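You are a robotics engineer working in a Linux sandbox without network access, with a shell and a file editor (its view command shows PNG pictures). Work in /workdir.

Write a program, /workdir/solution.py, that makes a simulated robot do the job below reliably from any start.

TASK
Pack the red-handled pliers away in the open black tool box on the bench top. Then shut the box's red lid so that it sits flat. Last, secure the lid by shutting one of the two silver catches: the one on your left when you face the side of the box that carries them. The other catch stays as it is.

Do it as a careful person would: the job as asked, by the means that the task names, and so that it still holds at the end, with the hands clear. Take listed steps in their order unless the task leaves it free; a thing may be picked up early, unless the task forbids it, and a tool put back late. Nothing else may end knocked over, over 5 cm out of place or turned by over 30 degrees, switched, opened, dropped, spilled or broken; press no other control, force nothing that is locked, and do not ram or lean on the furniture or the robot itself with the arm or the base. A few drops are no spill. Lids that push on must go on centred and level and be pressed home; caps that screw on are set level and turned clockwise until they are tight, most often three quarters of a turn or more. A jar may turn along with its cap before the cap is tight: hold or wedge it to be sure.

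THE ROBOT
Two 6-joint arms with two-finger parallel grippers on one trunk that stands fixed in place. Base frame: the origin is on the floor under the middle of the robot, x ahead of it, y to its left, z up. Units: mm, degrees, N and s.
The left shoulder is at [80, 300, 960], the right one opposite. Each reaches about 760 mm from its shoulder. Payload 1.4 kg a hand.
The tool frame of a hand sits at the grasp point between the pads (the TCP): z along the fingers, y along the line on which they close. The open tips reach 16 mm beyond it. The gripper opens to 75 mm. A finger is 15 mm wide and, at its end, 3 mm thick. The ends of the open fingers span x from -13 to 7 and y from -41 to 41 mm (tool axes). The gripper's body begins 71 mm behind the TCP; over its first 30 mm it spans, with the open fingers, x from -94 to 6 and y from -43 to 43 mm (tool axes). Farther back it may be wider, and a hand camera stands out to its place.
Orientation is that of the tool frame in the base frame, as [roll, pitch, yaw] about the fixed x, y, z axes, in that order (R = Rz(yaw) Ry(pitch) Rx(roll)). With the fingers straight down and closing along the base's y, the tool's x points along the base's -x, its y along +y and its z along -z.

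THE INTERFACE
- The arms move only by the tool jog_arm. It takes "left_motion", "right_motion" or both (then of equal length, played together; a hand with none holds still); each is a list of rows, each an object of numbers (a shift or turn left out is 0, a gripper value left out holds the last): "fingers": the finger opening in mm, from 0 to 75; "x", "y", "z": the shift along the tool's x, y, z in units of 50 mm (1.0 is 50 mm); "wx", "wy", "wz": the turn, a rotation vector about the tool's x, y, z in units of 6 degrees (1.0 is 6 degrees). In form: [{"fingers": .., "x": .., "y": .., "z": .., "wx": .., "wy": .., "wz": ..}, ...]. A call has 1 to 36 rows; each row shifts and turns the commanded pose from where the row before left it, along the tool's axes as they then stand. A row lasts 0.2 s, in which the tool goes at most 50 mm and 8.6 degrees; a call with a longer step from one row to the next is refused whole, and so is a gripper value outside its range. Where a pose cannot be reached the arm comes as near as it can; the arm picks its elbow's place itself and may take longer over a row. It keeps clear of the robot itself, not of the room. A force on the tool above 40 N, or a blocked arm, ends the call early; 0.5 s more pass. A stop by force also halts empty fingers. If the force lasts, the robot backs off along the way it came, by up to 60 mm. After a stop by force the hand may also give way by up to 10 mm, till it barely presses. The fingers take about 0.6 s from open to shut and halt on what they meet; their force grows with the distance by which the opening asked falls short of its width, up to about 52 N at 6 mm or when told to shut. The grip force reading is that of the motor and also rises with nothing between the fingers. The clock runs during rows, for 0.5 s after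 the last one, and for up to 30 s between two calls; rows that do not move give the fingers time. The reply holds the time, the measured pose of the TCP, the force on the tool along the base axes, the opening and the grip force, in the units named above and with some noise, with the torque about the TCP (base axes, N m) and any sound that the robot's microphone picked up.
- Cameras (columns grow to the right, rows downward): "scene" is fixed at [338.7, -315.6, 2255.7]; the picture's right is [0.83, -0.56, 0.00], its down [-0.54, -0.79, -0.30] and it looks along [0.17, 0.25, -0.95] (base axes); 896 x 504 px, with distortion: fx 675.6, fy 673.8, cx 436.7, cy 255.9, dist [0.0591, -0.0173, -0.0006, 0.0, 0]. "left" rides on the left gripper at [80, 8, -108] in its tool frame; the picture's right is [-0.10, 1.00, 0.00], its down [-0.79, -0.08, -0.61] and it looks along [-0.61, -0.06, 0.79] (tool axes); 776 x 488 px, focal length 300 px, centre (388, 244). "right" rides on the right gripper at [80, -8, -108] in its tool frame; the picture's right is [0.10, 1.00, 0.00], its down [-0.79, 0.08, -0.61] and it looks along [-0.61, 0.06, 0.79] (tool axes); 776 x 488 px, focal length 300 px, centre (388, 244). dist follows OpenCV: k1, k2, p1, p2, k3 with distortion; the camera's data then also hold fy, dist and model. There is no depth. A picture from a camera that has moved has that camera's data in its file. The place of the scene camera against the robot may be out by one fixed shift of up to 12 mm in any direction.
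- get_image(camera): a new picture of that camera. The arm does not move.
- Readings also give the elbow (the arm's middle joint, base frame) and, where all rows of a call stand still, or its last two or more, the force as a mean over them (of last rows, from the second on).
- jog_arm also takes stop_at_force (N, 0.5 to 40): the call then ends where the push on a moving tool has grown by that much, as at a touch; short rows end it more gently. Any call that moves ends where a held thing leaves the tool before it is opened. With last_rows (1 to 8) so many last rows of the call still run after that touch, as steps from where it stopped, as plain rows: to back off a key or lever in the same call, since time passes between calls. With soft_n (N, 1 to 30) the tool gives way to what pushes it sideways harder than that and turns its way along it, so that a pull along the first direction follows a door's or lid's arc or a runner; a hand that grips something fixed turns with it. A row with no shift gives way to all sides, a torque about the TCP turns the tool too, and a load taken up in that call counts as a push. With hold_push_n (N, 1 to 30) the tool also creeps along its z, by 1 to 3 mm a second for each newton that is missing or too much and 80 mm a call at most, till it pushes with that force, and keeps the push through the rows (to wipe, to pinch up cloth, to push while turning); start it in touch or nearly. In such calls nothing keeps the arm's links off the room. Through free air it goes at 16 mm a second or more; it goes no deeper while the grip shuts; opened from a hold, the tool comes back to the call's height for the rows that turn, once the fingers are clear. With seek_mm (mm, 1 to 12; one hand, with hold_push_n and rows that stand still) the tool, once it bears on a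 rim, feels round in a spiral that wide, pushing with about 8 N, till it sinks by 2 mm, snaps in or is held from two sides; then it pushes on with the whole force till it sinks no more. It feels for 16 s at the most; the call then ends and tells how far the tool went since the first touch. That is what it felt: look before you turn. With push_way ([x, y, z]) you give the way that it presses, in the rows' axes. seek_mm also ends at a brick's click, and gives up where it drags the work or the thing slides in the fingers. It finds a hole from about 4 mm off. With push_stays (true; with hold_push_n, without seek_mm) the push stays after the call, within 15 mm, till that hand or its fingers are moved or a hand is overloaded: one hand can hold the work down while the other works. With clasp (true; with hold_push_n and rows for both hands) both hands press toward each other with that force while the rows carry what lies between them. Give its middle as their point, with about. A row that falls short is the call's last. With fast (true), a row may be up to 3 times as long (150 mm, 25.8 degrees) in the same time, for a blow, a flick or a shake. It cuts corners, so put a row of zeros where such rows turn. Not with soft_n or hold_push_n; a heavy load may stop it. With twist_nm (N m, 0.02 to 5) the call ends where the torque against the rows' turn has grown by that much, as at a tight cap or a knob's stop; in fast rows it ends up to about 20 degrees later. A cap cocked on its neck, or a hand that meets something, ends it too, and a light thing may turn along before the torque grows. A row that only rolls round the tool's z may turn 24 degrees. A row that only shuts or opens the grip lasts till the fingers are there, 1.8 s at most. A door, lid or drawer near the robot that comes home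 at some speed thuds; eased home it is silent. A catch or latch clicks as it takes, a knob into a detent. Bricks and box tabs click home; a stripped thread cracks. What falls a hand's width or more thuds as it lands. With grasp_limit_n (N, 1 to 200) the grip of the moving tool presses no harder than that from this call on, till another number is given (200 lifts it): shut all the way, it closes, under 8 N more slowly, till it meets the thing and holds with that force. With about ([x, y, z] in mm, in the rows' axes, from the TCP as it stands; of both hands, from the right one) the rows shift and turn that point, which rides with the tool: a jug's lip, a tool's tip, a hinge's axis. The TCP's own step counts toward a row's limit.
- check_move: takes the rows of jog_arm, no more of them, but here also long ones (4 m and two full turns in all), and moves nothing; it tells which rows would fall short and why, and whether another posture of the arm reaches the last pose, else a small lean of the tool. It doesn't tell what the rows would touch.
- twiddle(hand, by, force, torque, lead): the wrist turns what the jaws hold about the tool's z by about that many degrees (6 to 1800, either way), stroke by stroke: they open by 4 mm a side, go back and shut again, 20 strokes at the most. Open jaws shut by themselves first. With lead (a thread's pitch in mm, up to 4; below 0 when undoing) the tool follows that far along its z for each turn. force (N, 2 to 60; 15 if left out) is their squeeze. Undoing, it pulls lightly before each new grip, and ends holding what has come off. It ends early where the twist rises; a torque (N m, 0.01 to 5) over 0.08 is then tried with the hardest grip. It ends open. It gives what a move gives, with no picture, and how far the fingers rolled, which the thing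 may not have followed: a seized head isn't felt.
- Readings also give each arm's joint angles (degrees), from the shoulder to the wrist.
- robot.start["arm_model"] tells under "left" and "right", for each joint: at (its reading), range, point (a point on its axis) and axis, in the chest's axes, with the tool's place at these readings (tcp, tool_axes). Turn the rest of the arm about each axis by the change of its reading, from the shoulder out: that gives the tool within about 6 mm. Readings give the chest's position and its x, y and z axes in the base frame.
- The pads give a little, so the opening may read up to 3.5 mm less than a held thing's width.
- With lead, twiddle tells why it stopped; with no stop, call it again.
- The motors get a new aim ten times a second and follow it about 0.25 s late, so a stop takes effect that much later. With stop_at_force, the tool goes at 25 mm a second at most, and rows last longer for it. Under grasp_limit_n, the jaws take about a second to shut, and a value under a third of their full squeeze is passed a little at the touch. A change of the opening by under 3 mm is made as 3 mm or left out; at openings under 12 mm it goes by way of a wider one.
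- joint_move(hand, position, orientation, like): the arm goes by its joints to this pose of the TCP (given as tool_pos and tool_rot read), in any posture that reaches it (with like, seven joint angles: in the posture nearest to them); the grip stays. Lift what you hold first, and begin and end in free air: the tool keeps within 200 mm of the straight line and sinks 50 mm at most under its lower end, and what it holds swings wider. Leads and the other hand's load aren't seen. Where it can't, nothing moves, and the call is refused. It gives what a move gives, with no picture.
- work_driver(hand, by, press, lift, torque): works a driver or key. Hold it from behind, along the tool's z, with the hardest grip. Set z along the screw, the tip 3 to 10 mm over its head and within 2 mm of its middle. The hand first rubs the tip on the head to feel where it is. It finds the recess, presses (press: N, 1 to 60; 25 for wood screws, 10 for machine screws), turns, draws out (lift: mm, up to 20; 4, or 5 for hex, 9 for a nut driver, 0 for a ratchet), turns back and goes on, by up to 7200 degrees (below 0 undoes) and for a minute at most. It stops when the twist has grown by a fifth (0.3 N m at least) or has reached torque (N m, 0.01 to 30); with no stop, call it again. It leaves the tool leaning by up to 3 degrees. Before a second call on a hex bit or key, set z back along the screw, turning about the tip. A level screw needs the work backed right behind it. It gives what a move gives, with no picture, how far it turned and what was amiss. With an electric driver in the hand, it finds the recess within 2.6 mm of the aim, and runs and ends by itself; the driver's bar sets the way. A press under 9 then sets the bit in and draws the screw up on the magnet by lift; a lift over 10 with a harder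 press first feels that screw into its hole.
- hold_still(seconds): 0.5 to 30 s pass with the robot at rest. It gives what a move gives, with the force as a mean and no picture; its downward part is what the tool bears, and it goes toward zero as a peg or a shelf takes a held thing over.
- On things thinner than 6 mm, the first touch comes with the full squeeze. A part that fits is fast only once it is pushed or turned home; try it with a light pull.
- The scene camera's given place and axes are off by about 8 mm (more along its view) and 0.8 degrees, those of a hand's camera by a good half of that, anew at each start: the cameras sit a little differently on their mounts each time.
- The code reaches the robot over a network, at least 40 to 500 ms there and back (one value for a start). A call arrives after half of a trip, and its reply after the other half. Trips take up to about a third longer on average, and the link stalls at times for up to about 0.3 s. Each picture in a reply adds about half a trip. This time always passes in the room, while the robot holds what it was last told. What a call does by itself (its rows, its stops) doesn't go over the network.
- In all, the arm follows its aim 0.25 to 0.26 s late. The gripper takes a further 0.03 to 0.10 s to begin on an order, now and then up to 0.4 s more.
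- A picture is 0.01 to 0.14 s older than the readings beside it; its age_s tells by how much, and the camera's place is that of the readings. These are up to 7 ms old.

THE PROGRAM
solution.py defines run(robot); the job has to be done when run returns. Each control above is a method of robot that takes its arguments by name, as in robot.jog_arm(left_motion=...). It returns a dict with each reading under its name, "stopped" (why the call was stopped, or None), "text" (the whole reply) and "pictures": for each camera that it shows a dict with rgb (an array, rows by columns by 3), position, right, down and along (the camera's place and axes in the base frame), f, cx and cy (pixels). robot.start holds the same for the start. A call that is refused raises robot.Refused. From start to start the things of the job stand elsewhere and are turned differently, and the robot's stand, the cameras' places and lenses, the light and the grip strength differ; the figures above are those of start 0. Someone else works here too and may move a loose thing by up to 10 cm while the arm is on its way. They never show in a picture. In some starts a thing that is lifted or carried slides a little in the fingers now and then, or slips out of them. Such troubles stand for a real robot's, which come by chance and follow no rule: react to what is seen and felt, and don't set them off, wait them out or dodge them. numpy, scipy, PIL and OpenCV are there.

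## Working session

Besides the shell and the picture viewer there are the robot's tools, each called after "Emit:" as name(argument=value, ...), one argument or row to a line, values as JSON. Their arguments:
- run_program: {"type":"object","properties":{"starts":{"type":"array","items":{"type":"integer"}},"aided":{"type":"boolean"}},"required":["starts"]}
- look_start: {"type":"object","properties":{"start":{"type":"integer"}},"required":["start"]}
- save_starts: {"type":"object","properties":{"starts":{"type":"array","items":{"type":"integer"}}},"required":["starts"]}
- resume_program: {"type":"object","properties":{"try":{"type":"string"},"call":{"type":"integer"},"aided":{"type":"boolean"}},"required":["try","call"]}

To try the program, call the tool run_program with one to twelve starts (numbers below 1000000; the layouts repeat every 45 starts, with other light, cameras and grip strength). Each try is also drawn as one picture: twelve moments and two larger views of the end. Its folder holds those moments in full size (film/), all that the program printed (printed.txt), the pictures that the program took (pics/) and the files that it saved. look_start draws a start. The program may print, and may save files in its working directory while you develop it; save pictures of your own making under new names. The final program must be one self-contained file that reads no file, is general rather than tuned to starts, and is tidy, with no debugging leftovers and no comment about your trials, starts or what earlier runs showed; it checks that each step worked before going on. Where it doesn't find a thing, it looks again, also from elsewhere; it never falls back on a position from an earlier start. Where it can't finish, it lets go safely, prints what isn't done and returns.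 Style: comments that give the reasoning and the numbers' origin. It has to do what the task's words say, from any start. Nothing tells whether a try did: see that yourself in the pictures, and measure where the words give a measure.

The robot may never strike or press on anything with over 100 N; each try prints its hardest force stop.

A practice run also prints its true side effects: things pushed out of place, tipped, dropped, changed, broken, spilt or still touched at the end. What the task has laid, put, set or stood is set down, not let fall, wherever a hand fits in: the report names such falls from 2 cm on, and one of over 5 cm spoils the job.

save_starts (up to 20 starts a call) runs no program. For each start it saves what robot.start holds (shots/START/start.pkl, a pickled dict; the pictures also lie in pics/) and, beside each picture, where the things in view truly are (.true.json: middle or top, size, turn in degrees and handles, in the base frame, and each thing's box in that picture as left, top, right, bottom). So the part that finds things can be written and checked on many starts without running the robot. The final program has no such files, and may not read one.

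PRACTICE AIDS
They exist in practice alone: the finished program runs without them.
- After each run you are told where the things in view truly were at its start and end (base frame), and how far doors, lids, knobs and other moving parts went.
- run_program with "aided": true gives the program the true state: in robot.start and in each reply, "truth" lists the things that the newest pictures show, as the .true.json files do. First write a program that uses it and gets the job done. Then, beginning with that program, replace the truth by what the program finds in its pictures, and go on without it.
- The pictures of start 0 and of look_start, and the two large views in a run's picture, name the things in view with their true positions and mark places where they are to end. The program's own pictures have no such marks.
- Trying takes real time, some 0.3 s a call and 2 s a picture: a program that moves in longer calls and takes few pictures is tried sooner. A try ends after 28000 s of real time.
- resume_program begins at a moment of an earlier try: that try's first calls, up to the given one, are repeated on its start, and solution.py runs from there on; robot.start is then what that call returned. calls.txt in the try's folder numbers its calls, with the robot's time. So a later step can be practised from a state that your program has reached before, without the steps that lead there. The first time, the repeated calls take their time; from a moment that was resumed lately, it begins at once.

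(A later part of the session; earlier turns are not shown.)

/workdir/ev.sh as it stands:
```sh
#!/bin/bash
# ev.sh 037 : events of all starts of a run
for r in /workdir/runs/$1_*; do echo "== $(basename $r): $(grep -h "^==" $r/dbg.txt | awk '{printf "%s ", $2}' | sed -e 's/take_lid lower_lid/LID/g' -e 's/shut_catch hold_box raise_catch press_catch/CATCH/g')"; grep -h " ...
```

Emit:
run_program(
  starts=[31,76,121,166,37,82,127,65,70,66,47,67],
  aided=true,
)

```text
start 31: the program ran to its end; ended at 349 s after 119 calls; force stops 1, the hardest at 40 N; side effects: tool box tipped; tool box on the floor; tool box was pushed out of place; tool box was dropped, not set down; picture: runs/066_start31/film.png
truly, at the start (base frame, mm): pliers middle [588.0, -278.0, 868.0], turned 142.0 degrees; tool box top [702.0, 121.0, 863.0], turned 33.0 degrees; tool box lid middle [607.0, 269.0, 1078.0], turned to 105.0 degrees (shut 0.0, open 105.0); tool box left catch middle [685.0, -60.0, 939.0], turned to 90.0 degrees (shut 0.0, open 90.0); oily hose clamp middle [680.0, -426.0, 866.0], turned 0.0 degrees; rubber mallet middle [650.0, 500.0, 889.0], turned -80.0 degrees; oily hose clamp middle [680.0, -556.0, 866.0], turned 0.0 degrees; tool box middle [702.0, 121.0, 921.0], turned 33.0 degrees
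truly, at the end (base frame, mm): tool box top [398.0, -524.0, 200.0], turned 14.0 degrees; tool box lid middle [230.0, -312.0, 200.0], turned to 84.1 degrees (shut 0.0, open 105.0); rubber mallet middle [650.0, 500.0, 889.0], turned -80.0 degrees
truly, parts that move: tool box lid turns from 0 (shut) to 105 (open) degrees: 105 at the start, 57.5 to 105 on the way, 84.1 at the end; tool box left catch turns from 0 (shut) to 90 (open) degrees: 90 at the start, 83.8 to 90 on the way, 83.8 at the end; ultrasonic bath timer knob turns from 0 (shut) to 270 (open) degrees: 0 at the start, 0 to 0 on the way, 0 at the end; tool box right catch turns from 0 (shut) to 90 (open) degrees: 90 at the start, 90 to 90 on the way, 90 at the end; spray bottle trigger turns from 0 (shut) to 20 (open) degrees: -0 at the start, -0 to -0 on the way, -0 at the end; ultrasonic bath power button slides from 0 (shut) to 2 (open) mm: -0 at the start, -0 to -0 on the way, -0 at the end
trouble: the right arm was stopped on its way
trouble: the right arm was stopped on its way
trouble: the right arm was stopped on its way
trouble: the pliers were not found
Not done: packing the pliers, shutting the lid, shutting the left catch; the pliers were not found.

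start 76: the program ran to its end; ended at 344 s after 147 calls; force stops 1, the hardest at 40 N; side effects: none; picture: runs/066_start76/film.png
truly, at the start (base frame, mm): pliers middle [588.0, -278.0, 868.0], turned 142.0 degrees; tool box top [702.0, 121.0, 863.0], turned 33.0 degrees; tool box lid middle [607.0, 269.0, 1078.0], turned to 105.0 degrees (shut 0.0, open 105.0); tool box left catch middle [685.0, -60.0, 939.0], turned to 90.0 degrees (shut 0.0, open 90.0); oily hose clamp middle [680.0, -426.0, 866.0], turned 0.0 degrees; rubber mallet middle [650.0, 500.0, 889.0], turned -80.0 degrees; oily hose clamp middle [680.0, -556.0, 866.0], turned 0.0 degrees; tool box middle [702.0, 121.0, 921.0], turned 33.0 degrees
truly, at the end (base frame, mm): tool box lid middle [694.0, 91.0, 1026.0], turned to -0.0 degrees (shut 0.0, open 105.0); tool box left catch middle [672.0, -69.0, 986.0], turned to 0.0 degrees (shut 0.0, open 90.0); rubber mallet middle [650.0, 500.0, 889.0], turned -80.0 degrees
truly, parts that move: tool box lid turns from 0 (shut) to 105 (open) degrees: 105 at the start, -0 to 105 on the way, -0 at the end; tool box left catch turns from 0 (shut) to 90 (open) degrees: 90 at the start, 0 to 90 on the way, 0 at the end; ultrasonic bath timer knob turns from 0 (shut) to 270 (open) degrees: 0 at the start, 0 to 0 on the way, 0 at the end; tool box right catch turns from 0 (shut) to 90 (open) degrees: 90 at the start, 90 to 90 on the way, 90 at the end
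trouble: the catch did not click home

start 121: the program ran to its end; ended at 387 s after 124 calls; force stops 1, the hardest at 76 N; side effects: tool box was pushed out of place; picture: runs/066_start121/film.png
truly, at the start (base frame, mm): pliers middle [588.0, -278.0, 868.0], turned 142.0 degrees; tool box top [702.0, 121.0, 863.0], turned 33.0 degrees; tool box lid middle [607.0, 269.0, 1078.0], turned to 105.0 degrees (shut 0.0, open 105.0); tool box left catch middle [685.0, -60.0, 939.0], turned to 90.0 degrees (shut 0.0, open 90.0); oily hose clamp middle [680.0, -426.0, 866.0], turned 0.0 degrees; rubber mallet middle [650.0, 500.0, 889.0], turned -80.0 degrees; oily hose clamp middle [680.0, -556.0, 866.0], turned 0.0 degrees; tool box middle [702.0, 121.0, 921.0], turned 33.0 degrees
truly, at the end (base frame, mm): tool box top [359.0, -349.0, 3.0], turned -94.0 degrees; tool box lid middle [355.0, -349.0, 166.0], turned to -0.0 degrees (shut 0.0, open 105.0); tool box left catch middle [222.0, -228.0, 96.0], turned to 63.4 degrees (shut 0.0, open 90.0); rubber mallet middle [650.0, 500.0, 889.0], turned -80.0 degrees
truly, parts that move: tool box lid turns from 0 (shut) to 105 (open) degrees: 105 at the start, -0 to 105 on the way, -0 at the end; tool box left catch turns from 0 (shut) to 90 (open) degrees: 90 at the start, 3.7 to 90 on the way, 63.4 at the end; ultrasonic bath timer knob turns from 0 (shut) to 270 (open) degrees: 0 at the start, 0 to 0 on the way, 0 at the end; tool box right catch turns from 0 (shut) to 90 (open) degrees: 90 at the start, 42 to 90 on the way, 42 at the end; ultrasonic bath power button slides from 0 (shut) to 2 (open) mm: -0 at the start, -0 to -0 on the way, -0 at the end
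trouble: the right arm was stopped on its way
trouble: the right arm was stopped on its way
trouble: the pliers were not found
trouble: the pliers were not found
trouble: the pliers were not found
Not done: packing the pliers, shutting the lid, shutting the left catch; the pliers were not found.

start 166: the program ran to its end; ended at 287 s after 110 calls; force stops 0; side effects: tool box was pushed out of place; oily clamp was pushed out of place; tool box was dropped, not set down; picture: runs/066_start166/film.png
truly, at the start (base frame, mm): pliers middle [588.0, -278.0, 868.0], turned 142.0 degrees; tool box top [702.0, 121.0, 863.0], turned 33.0 degrees; tool box lid middle [607.0, 269.0, 1078.0], turned to 105.0 degrees (shut 0.0, open 105.0); tool box left catch middle [685.0, -60.0, 939.0], turned to 90.0 degrees (shut 0.0, open 90.0); oily hose clamp middle [680.0, -426.0, 866.0], turned 0.0 degrees; rubber mallet middle [650.0, 500.0, 889.0], turned -80.0 degrees; oily hose clamp middle [680.0, -556.0, 866.0], turned 0.0 degrees; tool box middle [702.0, 121.0, 921.0], turned 33.0 degrees; greasy bearing middle [600.0, -700.0, 866.0], turned 0.0 degrees
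truly, at the end (base frame, mm): tool box top [374.0, -591.0, 3.0], turned -92.0 degrees; tool box lid middle [370.0, -591.0, 166.0], turned to -0.0 degrees (shut 0.0, open 105.0); tool box left catch middle [235.0, -473.0, 79.0], turned to 90.0 degrees (shut 0.0, open 90.0); rubber mallet middle [650.0, 500.0, 889.0], turned -80.0 degrees
truly, parts that move: tool box lid turns from 0 (shut) to 105 (open) degrees: 105 at the start, -0 to 105 on the way, -0 at the end; tool box left catch turns from 0 (shut) to 90 (open) degrees: 90 at the start, 90 to 90 on the way, 90 at the end; ultrasonic bath timer knob turns from 0 (shut) to 270 (open) degrees: 0 at the start, 0 to 0 on the way, 0 at the end; tool box right catch turns from 0 (shut) to 90 (open) degrees: 90 at the start, 90 to 90 on the way, 90 at the end; spray bottle trigger turns from 0 (shut) to 20 (open) degrees: -0 at the start, -0 to -0 on the way, -0 at the end; ultrasonic bath power button slides from 0 (shut) to 2 (open) mm: -0 at the start, -0 to -0 on the way, -0 at the end
trouble: the right arm was stopped on its way
trouble: the right arm was stopped on its way
trouble: the right arm was stopped on its way
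trouble: the right arm was stopped on its way
trouble: the right arm was stopped on its way
trouble: the right arm was stopped on its way
trouble: the right arm was stopped on its way
trouble: the pliers were not found
Not done: packing the pliers, shutting the lid, shutting the left catch; the pliers were not found.

start 37: the program ran to its end; ended at 345 s after 159 calls; force stops 0; side effects: none; picture: runs/066_start37/film.png
truly, at the start (base frame, mm): pliers middle [586.0, -267.0, 868.0], turned 111.0 degrees; tool box top [756.0, 46.0, 863.0], turned 10.0 degrees; tool box lid middle [726.0, 219.0, 1078.0], turned to 105.0 degrees (shut 0.0, open 105.0); tool box left catch middle [670.0, -114.0, 939.0], turned to 90.0 degrees (shut 0.0, open 90.0); rubber mallet middle [650.0, 450.0, 889.0], turned -80.0 degrees; oily hose clamp middle [680.0, -476.0, 866.0], turned 0.0 degrees; oily hose clamp middle [680.0, -606.0, 866.0], turned 0.0 degrees; tool box middle [756.0, 46.0, 921.0], turned 10.0 degrees
truly, at the end (base frame, mm): tool box lid middle [757.0, 41.0, 1026.0], turned to -0.0 degrees (shut 0.0, open 105.0); tool box left catch middle [667.0, -93.0, 986.0], turned to 0.0 degrees (shut 0.0, open 90.0); rubber mallet middle [650.0, 450.0, 889.0], turned -80.0 degrees
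truly, parts that move: tool box lid turns from 0 (shut) to 105 (open) degrees: 105 at the start, -0 to 105 on the way, -0 at the end; tool box left catch turns from 0 (shut) to 90 (open) degrees: 90 at the start, 0 to 90 on the way, 0 at the end; tool box right catch turns from 0 (shut) to 90 (open) degrees: 90 at the start, 90 to 90 on the way, 90 at the end
trouble: the catch did not click home

start 82: the program ran to its end; ended at 443 s after 191 calls; force stops 0; side effects: none; picture: runs/066_start82/film.png
truly, at the start (base frame, mm): pliers middle [586.0, -267.0, 868.0], turned 111.0 degrees; tool box top [756.0, 46.0, 863.0], turned 10.0 degrees; tool box lid middle [726.0, 219.0, 1078.0], turned to 105.0 degrees (shut 0.0, open 105.0); tool box left catch middle [670.0, -114.0, 939.0], turned to 90.0 degrees (shut 0.0, open 90.0); rubber mallet middle [650.0, 450.0, 889.0], turned -80.0 degrees; oily hose clamp middle [680.0, -476.0, 866.0], turned 0.0 degrees; oily hose clamp middle [680.0, -606.0, 866.0], turned 0.0 degrees; tool box middle [756.0, 46.0, 921.0], turned 10.0 degrees
truly, at the end (base frame, mm): tool box lid middle [757.0, 42.0, 1026.0], turned to -0.0 degrees (shut 0.0, open 105.0); tool box left catch middle [666.0, -92.0, 986.0], turned to 0.0 degrees (shut 0.0, open 90.0); rubber mallet middle [650.0, 450.0, 889.0], turned -80.0 degrees; oily hose clamp middle [680.0, -476.0, 866.0], turned 0.0 degrees
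truly, parts that move: tool box lid turns from 0 (shut) to 105 (open) degrees: 105 at the start, -0 to 105 on the way, -0 at the end; tool box left catch turns from 0 (shut) to 90 (open) degrees: 90 at the start, -0 to 90 on the way, 0 at the end; tool box right catch turns from 0 (shut) to 90 (open) degrees: 90 at the start, 90 to 90 on the way, 90 at the end

start 127: the program ran to its end; ended at 467 s after 208 calls; force stops 0; side effects: none; picture: runs/066_start127/film.png
truly, at the start (base frame, mm): pliers middle [586.0, -267.0, 868.0], turned 111.0 degrees; tool box top [756.0, 46.0, 863.0], turned 10.0 degrees; tool box lid middle [726.0, 219.0, 1078.0], turned to 105.0 degrees (shut 0.0, open 105.0); tool box left catch middle [670.0, -114.0, 939.0], turned to 90.0 degrees (shut 0.0, open 90.0); rubber mallet middle [650.0, 450.0, 889.0], turned -80.0 degrees; oily hose clamp middle [680.0, -476.0, 866.0], turned 0.0 degrees; oily hose clamp middle [680.0, -606.0, 866.0], turned 0.0 degrees; tool box middle [756.0, 46.0, 921.0], turned 10.0 degrees
truly, at the end (base frame, mm): tool box lid middle [757.0, 42.0, 1026.0], turned to -0.0 degrees (shut 0.0, open 105.0); tool box left catch middle [666.0, -92.0, 986.0], turned to 0.0 degrees (shut 0.0, open 90.0); rubber mallet middle [650.0, 450.0, 889.0], turned -80.0 degrees
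truly, parts that move: tool box lid turns from 0 (shut) to 105 (open) degrees: 105 at the start, -0 to 105 on the way, -0 at the end; tool box left catch turns from 0 (shut) to 90 (open) degrees: 90 at the start, 0 to 90 on the way, 0 at the end; tool box right catch turns from 0 (shut) to 90 (open) degrees: 90 at the start, 90 to 90 on the way, 90 at the end

start 65: the program ran to its end; ended at 301 s after 135 calls; force stops 0; side effects: none; picture: runs/066_start65/film.png
truly, at the start (base frame, mm): pliers middle [660.0, -310.0, 868.0], turned 19.0 degrees; tool box top [691.0, -36.0, 863.0], turned 18.0 degrees; tool box lid middle [637.0, 131.0, 1078.0], turned to 105.0 degrees (shut 0.0, open 105.0); tool box left catch middle [628.0, -206.0, 939.0], turned to 90.0 degrees (shut 0.0, open 90.0); rubber mallet middle [650.0, 350.0, 889.0], turned -80.0 degrees; oily hose clamp middle [680.0, -576.0, 866.0], turned 0.0 degrees; tool box middle [691.0, -36.0, 921.0], turned 18.0 degrees
truly, at the end (base frame, mm): tool box lid middle [692.0, -39.0, 1026.0], turned to -0.0 degrees (shut 0.0, open 105.0); tool box left catch middle [620.0, -184.0, 986.0], turned to 0.0 degrees (shut 0.0, open 90.0); rubber mallet middle [650.0, 350.0, 889.0], turned -80.0 degrees
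truly, parts that move: tool box lid turns from 0 (shut) to 105 (open) degrees: 105 at the start, -0 to 105 on the way, -0 at the end; tool box left catch turns from 0 (shut) to 90 (open) degrees: 90 at the start, -0 to 90 on the way, 0 at the end; tool box right catch turns from 0 (shut) to 90 (open) degrees: 90 at the start, 90 to 90 on the way, 90 at the end; vice screw bar turns from 0 (shut) to 200 (open) degrees: -0 at the start, -0 to -0 on the way, -0 at the end

start 70: the program ran to its end; ended at 451 s after 163 calls; force stops 0; side effects: none; picture: runs/066_start70/film.png
truly, at the start (base frame, mm): pliers middle [584.0, -216.0, 868.0], turned 120.0 degrees; tool box top [701.0, 96.0, 863.0], turned 21.0 degrees; tool box lid middle [639.0, 260.0, 1078.0], turned to 105.0 degrees (shut 0.0, open 105.0); tool box left catch middle [646.0, -77.0, 939.0], turned to 90.0 degrees (shut 0.0, open 90.0); rubber mallet middle [600.0, 500.0, 889.0], turned -80.0 degrees; oily hose clamp middle [630.0, -426.0, 866.0], turned 0.0 degrees; oily hose clamp middle [630.0, -556.0, 866.0], turned 0.0 degrees; tool box middle [701.0, 96.0, 921.0], turned 21.0 degrees
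truly, at the end (base frame, mm): tool box lid middle [703.0, 92.0, 1026.0], turned to -0.0 degrees (shut 0.0, open 105.0); tool box left catch middle [639.0, -56.0, 986.0], turned to 0.0 degrees (shut 0.0, open 90.0); rubber mallet middle [600.0, 500.0, 889.0], turned -80.0 degrees; oily hose clamp middle [630.0, -426.0, 866.0], turned 0.0 degrees; oily hose clamp middle [630.0, -556.0, 866.0], turned 0.0 degrees
truly, parts that move: tool box lid turns from 0 (shut) to 105 (open) degrees: 105 at the start, -0 to 105 on the way, -0 at the end; tool box left catch turns from 0 (shut) to 90 (open) degrees: 90 at the start, -0 to 90 on the way, 0 at the end; tool box right catch turns from 0 (shut) to 90 (open) degrees: 90 at the start, 90 to 90 on the way, 90 at the end

start 66: the program ran to its end; ended at 338 s after 125 calls; force stops 0; side effects: none; picture: runs/066_start66/film.png
truly, at the start (base frame, mm): pliers middle [693.0, -345.0, 868.0], turned -146.0 degrees; tool box top [680.0, 99.0, 863.0], turned 21.0 degrees; tool box lid middle [617.0, 263.0, 1078.0], turned to 105.0 degrees (shut 0.0, open 105.0); tool box left catch middle [626.0, -74.0, 939.0], turned to 90.0 degrees (shut 0.0, open 90.0); oily hose clamp middle [680.0, -476.0, 866.0], turned 0.0 degrees; rubber mallet middle [650.0, 450.0, 889.0], turned -80.0 degrees; oily hose clamp middle [680.0, -606.0, 866.0], turned 0.0 degrees; tool box middle [680.0, 99.0, 921.0], turned 21.0 degrees
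truly, at the end (base frame, mm): tool box lid middle [683.0, 94.0, 1026.0], turned to -0.0 degrees (shut 0.0, open 105.0); tool box left catch middle [621.0, -55.0, 986.0], turned to 0.0 degrees (shut 0.0, open 90.0); rubber mallet middle [650.0, 450.0, 889.0], turned -80.0 degrees
truly, parts that move: tool box lid turns from 0 (shut) to 105 (open) degrees: 105 at the start, -0 to 105 on the way, -0 at the end; tool box left catch turns from 0 (shut) to 90 (open) degrees: 90 at the start, -0 to 90 on the way, 0 at the end; tool box right catch turns from 0 (shut) to 90 (open) degrees: 90 at the start, 90 to 90 on the way, 90 at the end; ultrasonic bath timer knob turns from 0 (shut) to 270 (open) degrees: 0 at the start, 0 to 0 on the way, 0 at the end; ultrasonic bath power button slides from 0 (shut) to 2 (open) mm: -0 at the start, -0 to -0 on the way, -0 at the end

start 47: the program ran to its end; ended at 276 s after 115 calls; force stops 0; side effects: none; picture: runs/066_start47/film.png
truly, at the start (base frame, mm): pliers middle [691.0, -287.0, 868.0], turned -6.0 degrees; tool box top [692.0, -43.0, 863.0], turned 10.0 degrees; tool box lid middle [663.0, 130.0, 1078.0], turned to 105.0 degrees (shut 0.0, open 105.0); tool box left catch middle [605.0, -203.0, 939.0], turned to 90.0 degrees (shut 0.0, open 90.0); rubber mallet middle [650.0, 350.0, 889.0], turned -80.0 degrees; tool box middle [692.0, -43.0, 921.0], turned 10.0 degrees; oily hose clamp middle [680.0, -576.0, 866.0], turned 0.0 degrees; vice screw bar middle [465.0, 700.0, 906.0], turned to -0.0 degrees (shut 0.0, open 200.0); vice jaw middle [540.0, 700.0, 930.0], slid to -0.0 (shut 0.0, open 80.0)
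truly, at the end (base frame, mm): tool box lid middle [693.0, -48.0, 1026.0], turned to -0.0 degrees (shut 0.0, open 105.0); tool box left catch middle [602.0, -182.0, 986.0], turned to 0.0 degrees (shut 0.0, open 90.0); rubber mallet middle [650.0, 350.0, 889.0], turned -80.0 degrees; vice screw bar middle [465.0, 700.0, 906.0], turned to -0.0 degrees (shut 0.0, open 200.0)
truly, parts that move: tool box lid turns from 0 (shut) to 105 (open) degrees: 105 at the start, -0 to 105 on the way, -0 at the end; tool box left catch turns from 0 (shut) to 90 (open) degrees: 90 at the start, -0 to 90 on the way, 0 at the end; vice screw bar turns from 0 (shut) to 200 (open) degrees: -0 at the start, -0 to -0 on the way, -0 at the end; vice jaw slides from 0 (shut) to 80 (open) mm: -0 at the start, -0 to -0 on the way, -0 at the end; tool box right catch turns from 0 (shut) to 90 (open) degrees: 90 at the start, 90 to 90 on the way, 90 at the end

start 67: the program ran to its end; ended at 395 s after 169 calls; force stops 0; side effects: none; picture: runs/066_start67/film.png
truly, at the start (base frame, mm): pliers middle [670.0, -185.0, 868.0], turned -127.0 degrees; tool box top [707.0, 194.0, 863.0], turned 18.0 degrees; tool box lid middle [654.0, 361.0, 1078.0], turned to 105.0 degrees (shut 0.0, open 105.0); tool box left catch middle [643.0, 24.0, 939.0], turned to 90.0 degrees (shut 0.0, open 90.0); oily hose clamp middle [680.0, -376.0, 866.0], turned 0.0 degrees; oily hose clamp middle [680.0, -506.0, 866.0], turned 0.0 degrees; rubber mallet middle [650.0, 550.0, 889.0], turned -80.0 degrees; tool box middle [707.0, 194.0, 921.0], turned 18.0 degrees
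truly, at the end (base frame, mm): tool box lid middle [708.0, 190.0, 1026.0], turned to -0.0 degrees (shut 0.0, open 105.0); tool box left catch middle [636.0, 45.0, 986.0], turned to 0.0 degrees (shut 0.0, open 90.0); rubber mallet middle [650.0, 550.0, 889.0], turned -80.0 degrees; oily hose clamp middle [680.0, -376.0, 866.0], turned 0.0 degrees
truly, parts that move: tool box lid turns from 0 (shut) to 105 (open) degrees: 105 at the start, -0 to 105 on the way, -0 at the end; tool box left catch turns from 0 (shut) to 90 (open) degrees: 90 at the start, -0 to 90 on the way, 0 at the end; tool box right catch turns from 0 (shut) to 90 (open) degrees: 90 at the start, 90 to 90 on the way, 90 at the end; ultrasonic bath timer knob turns from 0 (shut) to 270 (open) degrees: 0 at the start, 0 to 0 on the way, 0 at the end
```

```bash
cd /workdir && ./ev.sh 066 | head -120 && ls runs 2>/dev/null | tail -20; ls
```

```text
== 066_start121: pick_up lay_down 
   #57 ['right']  None ['the right wrist leant on something, up to 11 N']
   #58 ['right']  None ['the right wrist leant on something, up to 4 N']
   #59 ['right']  stopped in row 23 (right hand): the arm was blocked (hand on something outside) []
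   #62 ['right']  stopped in row 16 (right hand): the force on the tool passed its limit at 76 N (the readings are from after the stop) ['the right forearm leant on somet
TROUBLE pack_pliers the right arm was stopped on its way
   #63 ['right']  None ['the right forearm leant on something, up to 6 N']
   #64 ['right']  None ['the right forearm leant on something, up to 7 N']
   #66 ['right']  stopped in row 16 (right hand): the arm was blocked (forearm on something outside) ['the right forearm leant on something, up to 8 N']
TROUBLE pack_pliers the pliers were not found
== 066_start127: pick_up pick_up hand_over lay_down lay_down nudge pick_up hand_over lay_down LID CATCH 
   #35 ['right']  stopped in row 8 (right hand): the held thing left the tool []
   #202 ['left']  stopped in row 3 (left hand): the held thing left the tool []
 #157 pliers True (62, 92) tries 16 [667.7  27.7 143. ] 0 [([674.0, 37.0, 872.0], 145.0)]
== 066_start166: pick_up lay_down 
   #49 ['right']  stopped in row 23 (right hand): the arm was blocked (hand on something outside) []
TROUBLE pack_pliers the right arm was stopped on its way
   #62 ['right']  stopped in row 7 (right hand): the arm was blocked (hand on something outside) []
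TROUBLE stand_clear the right arm was stopped on its way
   #64 ['right']  stopped in row 7 (right hand): the arm was blocked (hand on something outside) []
TROUBLE survey the right arm was stopped on its way
TROUBLE pack_pliers the right arm was stopped on its way
   #76 ['right']  stopped in row 7 (right hand): the arm was blocked (hand on something outside) []
TROUBLE pack_pliers the pliers were not found
== 066_start31: pick_up lay_down 
   #59 ['right']  None ['the right wrist leant on something, up to 9 N']
   #60 ['right']  None ['the right wrist leant on something, up to 10 N']
   #62 ['right']  stopped in row 23 (right hand): the force on the tool passed its limit at 40 N (the readings are from after the stop) []
TROUBLE pack_pliers the right arm was stopped on its way
   #73 ['right']  None ['the right forearm leant on something, up to 9 N']
TROUBLE pack_pliers the right arm was stopped on its way
   #91 ['right']  None ['the right upper arm leant on something, up to 4 N']
TROUBLE pack_pliers the right arm was stopped on its way
TROUBLE pack_pliers the pliers were not found
== 066_start37: pick_up hand_over lay_down LID CATCH CATCH 
   #117 ['left', 'right']  stopped in row 3 (left hand): the held thing left the tool []
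TROUBLE g the catch did not click home
   #149 ['left', 'right']  stopped in row 14 (left hand): the held thing left the tool ['heard: click']
 #76 pliers True (72, 92) tries 8 [752.1  67.7 230.8] 1 [([756.0, 61.0, 872.0], -131.0)]
== 066_start47: nudge pick_up lay_down LID CATCH 
   #105 ['left', 'right']  stopped in row 8 (right hand): the arm was blocked ['heard: click']
 #63 pliers True (65, 92) tries 16 [698.6   0.9 350.1] 1 [([703.0, -21.0, 872.0], -11.0)]
== 066_start65: pick_up pick_up pick_up lay_down LID CATCH 
   #33 ['right']  stopped in row 11 (right hand): the held thing left the tool []
   #47 ['right']  stopped in row 11 (right hand): the held thing left the tool []
   #125 ['left', 'right']  stopped in row 8 (right hand): the arm was blocked ['heard: click']
 #82 pliers True (76, 92) tries 8 [690.  -16.9  41.5] 0 [([696.0, -18.0, 872.0], 41.0)]
== 066_start66: pick_up hand_over lay_down LID CATCH 
   #119 ['left']  stopped in row 4 (left hand): the held thing left the tool []
 #73 pliers True (70, 92) tries 16 [634.6 101.5 171. ] 1 [([617.0, 96.0, 872.0], 171.0)]
== 066_start67: pick_up hand_over hand_over lay_down pick_up hand_over lay_down LID CATCH 
   #163 ['left']  stopped in row 5 (left hand): the held thing left the tool []
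 #116 pliers True (61, 92) tries 16 [724.3 192.1   2.3] 0 [([720.0, 184.0, 872.0], 4.0)]
== 066_start70: pick_up pick_up lay_down pick_up hand_over lay_down LID CATCH 
   #157 ['left']  stopped in row 4 (left hand): the held thing left the tool []
 #113 pliers True (66, 92) tries 16 [633.6  97.  174. ] 0 [([642.0, 90.0, 872.0], 174.0)]
== 066_start76: pick_up lay_down LID CATCH CATCH 
   #51 ['right']  None ['the right wrist leant on something, up to 5 N']
   #52 ['right']  None ['the right wrist leant on something, up to 9 N']
   #53 ['right']  None ['the right wrist leant on something, up to 8 N']
   #55 ['right']  stopped in row 20 (right hand): the force on the tool passed its limit at 40 N (the readings are from after the stop) []
   #108 ['left', 'right']  stopped in row 8 (right hand): the arm was blocked []
TROUBLE g the catch did not click home
 #59 pliers True (71, 92) tries 16 [639.   32.5 253.9] 0 [([624.0, 42.0, 872.0], -105.0)]
== 066_start82: pick_up nudge pick_up hand_over nudge pick_up hand_over pick_up hand_over hand_over lay_down LID CATCH 
   #57 ['right']  stopped in row 6 (right hand): the held thing left the tool []
   #84 ['right']  stopped in row 3 (right hand): the held thing left the tool []
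 #142 pliers True (68, 92) tries 16 [660.9  16.  144.8] 0 [([669.0, 15.0, 872.0], 146.0)]
062_start36
062_start37
062_start38
062_start39
063_start121
063_start31
063_start76
064_start76
066_start121
066_start127
066_start166
066_start31
066_start37
066_start47
066_start65
066_start66
066_start67
066_start70
066_start76
066_start82
build.sh
dev
ev.sh
lg.sh
old
pics
pl.sh
runs
sh2.sh
shots
show.sh
solution.py
src
start0
summ.py
summ2.py
```

```bash
cd /workdir && cat ev.sh lg.sh pl.sh build.sh; diff -r old/src_060 src
```

```text
#!/bin/bash
# ev.sh 037 : events of all starts of a run
for r in /workdir/runs/$1_*; do echo "== $(basename $r): $(grep -h "^==" $r/dbg.txt | awk '{printf "%s ", $2}' | sed -e 's/take_lid lower_lid/LID/g' -e 's/shut_catch hold_box raise_catch press_catch/CATCH/g')"; grep -h "TROUBLE\|STOP/TEXT" $r/dbg.txt | grep -v "None \['heard: \(thud\|click\)'\]" | sed -e 's/; the commanded pose is now the measured one//' -e 's/STOP.TEXT//' | cut -c1-${2:-170} | head -${3:-8}; grep -h " pliers " $r/dbg.txt | tail -1 | cut -c1-120; done
#!/bin/bash
# lg.sh run [width] : a whole log, compact
grep -v "KEPT\|settle 0x" /workdir/runs/$1/dbg.txt | sed -e 's/dq \[[^]]*\]//' -e 's/array//g' -e 's/np.float64//' -e 's/  */ /g' -e 's/, (\[[^]]*\]))/)/' -e 's/tcp-in-box //' -e 's/ x lid=105.0 catch=90.0//' -e 's/\.0\([],) ]\)/\1/g' -e 's/; the commanded pose is now the measured one//' | cut -c1-${2:-120}
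#!/bin/bash
# pl.sh run : the pliers part of a log
f=/workdir/runs/$1/dbg.txt; a=$(grep -n -m1 " pliers " $f | cut -d: -f1); n=$(grep -n -m1 "== take_lid" $f | cut -d: -f1)
sed -n "${a:-1},${n:-\$}p" $f | grep -v "KEPT\|settle 0x" | sed -e 's/dq \[[^]]*\]//' -e 's/array//g' -e 's/np.float64//' -e 's/  */ /g' -e 's/, (\[[^]]*\]))/)/' -e 's/tcp-in-box //' -e 's/ x lid=105.0 catch=90.0//' -e 's/\.0\([],) ]\)/\1/g' | cut -c1-${2:-130}
#!/bin/bash
# ./build.sh -> final solution.py ; ./build.sh dev [script] [state.pkl] -> with dev hooks
cd /workdir
cat src/*.py > solution.py
if [ "$1" = dev ]; then cat dev/hooks.py $2 >> solution.py; fi
if [ -n "$3" ]; then echo "_STATE='$(base64 -w0 $3)'" >> solution.py; fi
python3 -m py_compile solution.py && rm -rf __pycache__ && wc -l solution.py
diff -r old/src_060/1_geom.py src/1_geom.py
116c116,117
< FOREARM_BALLS = np.array([(-x, 0, 0, 36) for x in (50, 100, 150, 200, 250)], float)
---
> # The forearm ends in a bracket of 76 x 60 mm, whose corners stand out by 48.
> FOREARM_BALLS = np.array([(-25 - 44 * i, 0, 0, radius) for i, radius in enumerate((48, 46, 38, 36, 36, 36))], float)
118c119
< BEYOND_TIPS, BEYOND_FINGERS = np.r_[6:15, 21:56], np.r_[30:56]
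---
> BEYOND_TIPS, BEYOND_FINGERS = np.r_[6:15, 21:57], np.r_[30:57]
diff -r old/src_060/6_pliers.py src/6_pliers.py
423c423
<     """How much room each of GRASPS would cost in the box, whichever hand then lays the pliers there."""
---
>     """How much room each of GRASPS would leave in the box, whichever hand then lays the pliers there."""
431c431
<     return rooms.max() - rooms
---
>     return rooms
434,436c434,436
< def take_pliers(arms):
<     """Get the pliers into the right hand. False if they are nowhere on the bench."""
<     cost, failures = rate_lays(arms), np.zeros(len(GRASPS))
---
> def take_pliers(arms, cost):
>     """Get the pliers into the right hand, by a grasp of low cost. False if they are nowhere on the bench."""
>     failures = np.zeros(len(GRASPS))
454a455,457
>     rooms = rate_lays(arms)
>     # Where no fresh grasp would do clearly better, the hand may brush a wall: 10 mm is 2 N to the soft arm.
>     needed = np.clip(rooms.max() - 6, -10, 0)
456c459
<         if not any(map(arms.holds, SIDE)) and not take_pliers(arms):
---
>         if not any(map(arms.holds, SIDE)) and not take_pliers(arms, rooms.max() - rooms):
464c467
<         if left_room > max(room + 2, 0):
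---
>         if left_room > max(room + 2, needed):
466c469
<         elif room < 0 or not lay_down(arms, hand, box_floor(arms)):
---
>         elif room < needed or not lay_down(arms, hand, box_floor(arms)):
469d471
<             arms.park('right')
diff -r old/src_060/7_lid.py src/7_lid.py
85a86
>     arms.park('right')
160a162,163
>         # The run-up to the push needs a well bent elbow: near full stretch the fingertips sag by up to 20 mm.
>         elbow = arm.joints(catch_touch(box, plan, 4, -16, CATCH_TAB))[:, 2]
164c167,168
<         return least(*rooms, 15 + joint_room(q + bend), 25) + 40 * square_on - length(bend) - 0.1 * sidelong
---
>         room = least(*rooms, 15 + joint_room(q + bend), elbow - 13, 25)
>         return room + 40 * square_on - length(bend) - 0.1 * sidelong
167c171
<     tries = [maximise(score, (heading, 50, roll - 90, 30, 50), (heading + 50, 95, roll + 90, 100, 95), 120)
---
>     tries = [maximise(score, (heading, 50, roll - 90, 20, 50), (heading + 50, 95, roll + 90, 100, 95), 120)
```

```bash
cd /workdir && cat src/5_moves.py
```

```text
# ---------------------------------------------------------------- moving about

def pointing(place, heading, tilt, roll=0.0):
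    """A tool pose whose fingers lean from straight down toward a heading."""
    attitude = turn('z', heading) @ turn('y', -np.asarray(tilt)) @ DOWN @ turn('z', roll)
    return shift(*np.moveaxis(place, -1, 0)) @ attitude


def resting(hand):
    """Drawn back from the bench, out of the other arm's way and the scene camera's."""
    return pointing(np.array([270, 340.0 * SIDE[hand], 1010]), 10 * SIDE[hand], 10)


class Mover(Sight):
    """Plans and drives collision-free moves."""

    def obstacles(self, hand):
        """All that a hand passes at a distance: flat things on the bench count as a 20 mm layer."""
        other = OTHER[hand]
        return (bench_block(20) + room_blocks(self.box) + self.box_blocks() + self.arm(other).blocks(self.angles(other))
                + ([(self.tool(other) @ self.load[other], (-88, -28, -8), (88, 28, 8))] if self.holds(other) else []))

    def balls(self, hand, q):
        return self.arm(hand).balls(q, self.opening(hand), self.load[hand])

    def over_bench(self, hand, q):
        """How far in from the bench's edge the carried pliers are, so that a slip would not take them to the floor."""
        return (self.arm(hand).tool(q) @ self.load[hand])[..., 0, 3] - BENCH_EDGE if self.holds(hand) else np.inf

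    def over_box(self, hand, q):
        """How far the carried pliers would be from the box, should they swing down in the fingers."""
        if not self.holds(hand):
            return np.inf
        tool = self.arm(hand).tool(q)
        (centres, radii), grip = pliers_balls(tool @ self.load[hand]), tool[..., None, :3, 3]
        ways = [unit(unit(centres - grip) - (0, 0, down)) for down in (0.6, 1.5, 9)]
        reach = length(centres - grip)[..., None]
        return least(*[clearance((grip + reach * way, radii), solid_box(self.box)) for way in ways])

    def route(self, hand, goal, blocks):
        """A path of joint angles: straight, or bent as little as keeps 35 mm clear (less near its ends)."""
        start, t = self.angles(hand), np.linspace(0, 1, 21)[:, None]

        def path(bends):
            aside = (1 - t) * bends[..., None, :6] + t * bends[..., None, 6:]
            return start + t * (goal - start) + 3 * t * (1 - t) * aside

        def rooms(bends):
            q = path(bends)
            return np.stack(np.broadcast_arrays(least(clearance(self.balls(hand, q), blocks), 35 + joint_room(q)),
                                                20 + self.over_bench(hand, q) / 3, 25 + self.over_box(hand, q)), -1)

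        def score(bends):       # the arm's own clearance counts most
            return np.minimum((rooms(bends) - wanted).min(-2), 0) @ (1, 0.7, 0.3) - 0.06 * length(bends)

        bends = np.zeros(12)
        straight = rooms(bends)
        wanted = least(35, straight[0] - 2 + 120 * t, straight[-1] - 2 + 120 * t[::-1])
        if (straight < wanted).any():
            reach = np.tile([50, 70, 70, 70, 50, 50], 2)
            bends, _ = maximise(score, -reach, reach, 120, 12)
            if (rooms(bends) < np.minimum(wanted - 2, 15))[:, :2].any():
                raise Trouble('the %s arm has no clear way' % hand)
        return path(bends)

    def travel(self, hand, tool, pace=35):
        """Through free air to a pose. A slip in either hand stops the robot, but is no reason not to go on."""
        for _ in range(3):
            if self.astray[hand]:
                self.fix_aim(hand)
            self.bias[hand] = np.zeros(6)
            path = self.route(hand, self.arm(hand).joints(tool), self.obstacles(hand))
            self.follow(hand, path[1:], pace)
            if self.distance(hand, tool) < 25:
                return
            if self.reading['stopped'] and 'left the tool' not in self.reading['stopped']:
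                break
            self.lose_aim(hand)
        raise Trouble('the %s arm was stopped on its way' % hand)

    def parked(self, hand):
        return self.distance(hand, resting(hand)) < 40

    def park(self, hand):
        if not self.parked(hand) and not self.holds(hand):
            self.travel(hand, resting(hand))

    def lift_off(self, hand):
        """Ease a push, then draw the fingers back along themselves."""
        clear = self.tool(hand) @ shift(z=-50)
        for _ in range(3):      # the robot stops once if it takes the lid for a held thing that slips
            if self.follow(hand, [self.angles(hand)], 12) and self.line(hand, clear):
                break

    def face(self, hand, target, eye, roll=0.0):
        """Bring the hand's camera as near to eye as is safe, so that a point shows above the fingers in its picture."""
        arm, blocks = self.arm(hand), self.obstacles(hand)

        def score(q):
            camera = arm.tool(q) @ self.mount[hand]
            sight = unit(carry(inverse(camera), [target])[..., 0, :])
            room = clearance(self.balls(hand, q), blocks)
            return (4 * np.minimum(room - 50, 0) - length(camera[..., :3, 3] - eye)
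                    - 400 * length(sight - unit(np.array([0, -0.36, 1]))) - 0.5 * np.abs(q[..., 5] - roll))

        q, _ = maximise(score, (-60, -30, 35, -70, 25, -100), (75, 90, 150, 75, 155, 100), 150)
        self.travel(hand, arm.tool(q))

    def view_from(self, hand, target, eye, roll=0.0):
        self.face(hand, target, eye, roll)
        return self.look(hand)

    def find_box(self):
        self.look('scene')
        for hand in SIDE:       # a wrist may start right beside the open lid, so it draws back more than it rises
            self.line(hand, shift(x=-70, z=40) @ self.tool(hand), 25)
        for _ in range(3):
            if self.look('scene').has_box:
                return
            for hand in SIDE:
                self.line(hand, resting(hand), 25)
                if self.look(hand).has_box:
                    return
        raise Trouble('the tool box was not found')

    def survey(self):
        """Look the scene over afresh, with both arms out of the picture."""
        for hand in SIDE:
            self.park(hand)
        self.belief = self.belief.loosen(BOX, (8, 8, 2))
        return self.look('scene')

    def calibrate(self, hand):
        """Views of the box from several sides, with the wrist turned differently, give the arm's errors."""
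        self.grip(hand, OPEN)
        middle, side = carry(self.box, [(-40, 40, 110)])[0], SIDE[hand]
        eyes = [(340, 260 * side, 1200), (400, middle[1] + 80 * side, 1260), (480, middle[1] + 400 * side, 1180)]
        before, views = self.belief, []
        for round_ in range(3):
            views += [self.view_from(hand, middle, np.add(eye, (-40 * round_, 0, 40 * round_)), roll * (-1) ** round_)
                      for eye, roll in zip(eyes, (0, 40, -40))]
            # Go through them again, the clearest first, so that no doubtful one misleads the rest.
            self.belief = before
            mounted, left = self.learn_mount(hand, views), list(views)
            while left:
                tries = [self.match_box(view, self.belief) + (view,) for view in left]
                match, belief, view = max(tries, key=lambda t: t[0].found * t[0].share ** 3)
                if match.found < 40 or match.share < 0.6:
                    break
                self.belief = belief
                left.remove(view)
            if len(views) - len(left) >= 3 and (mounted or round_ == 2):
                return
        raise Trouble("the %s hand's camera does not find the tool box" % hand)
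```

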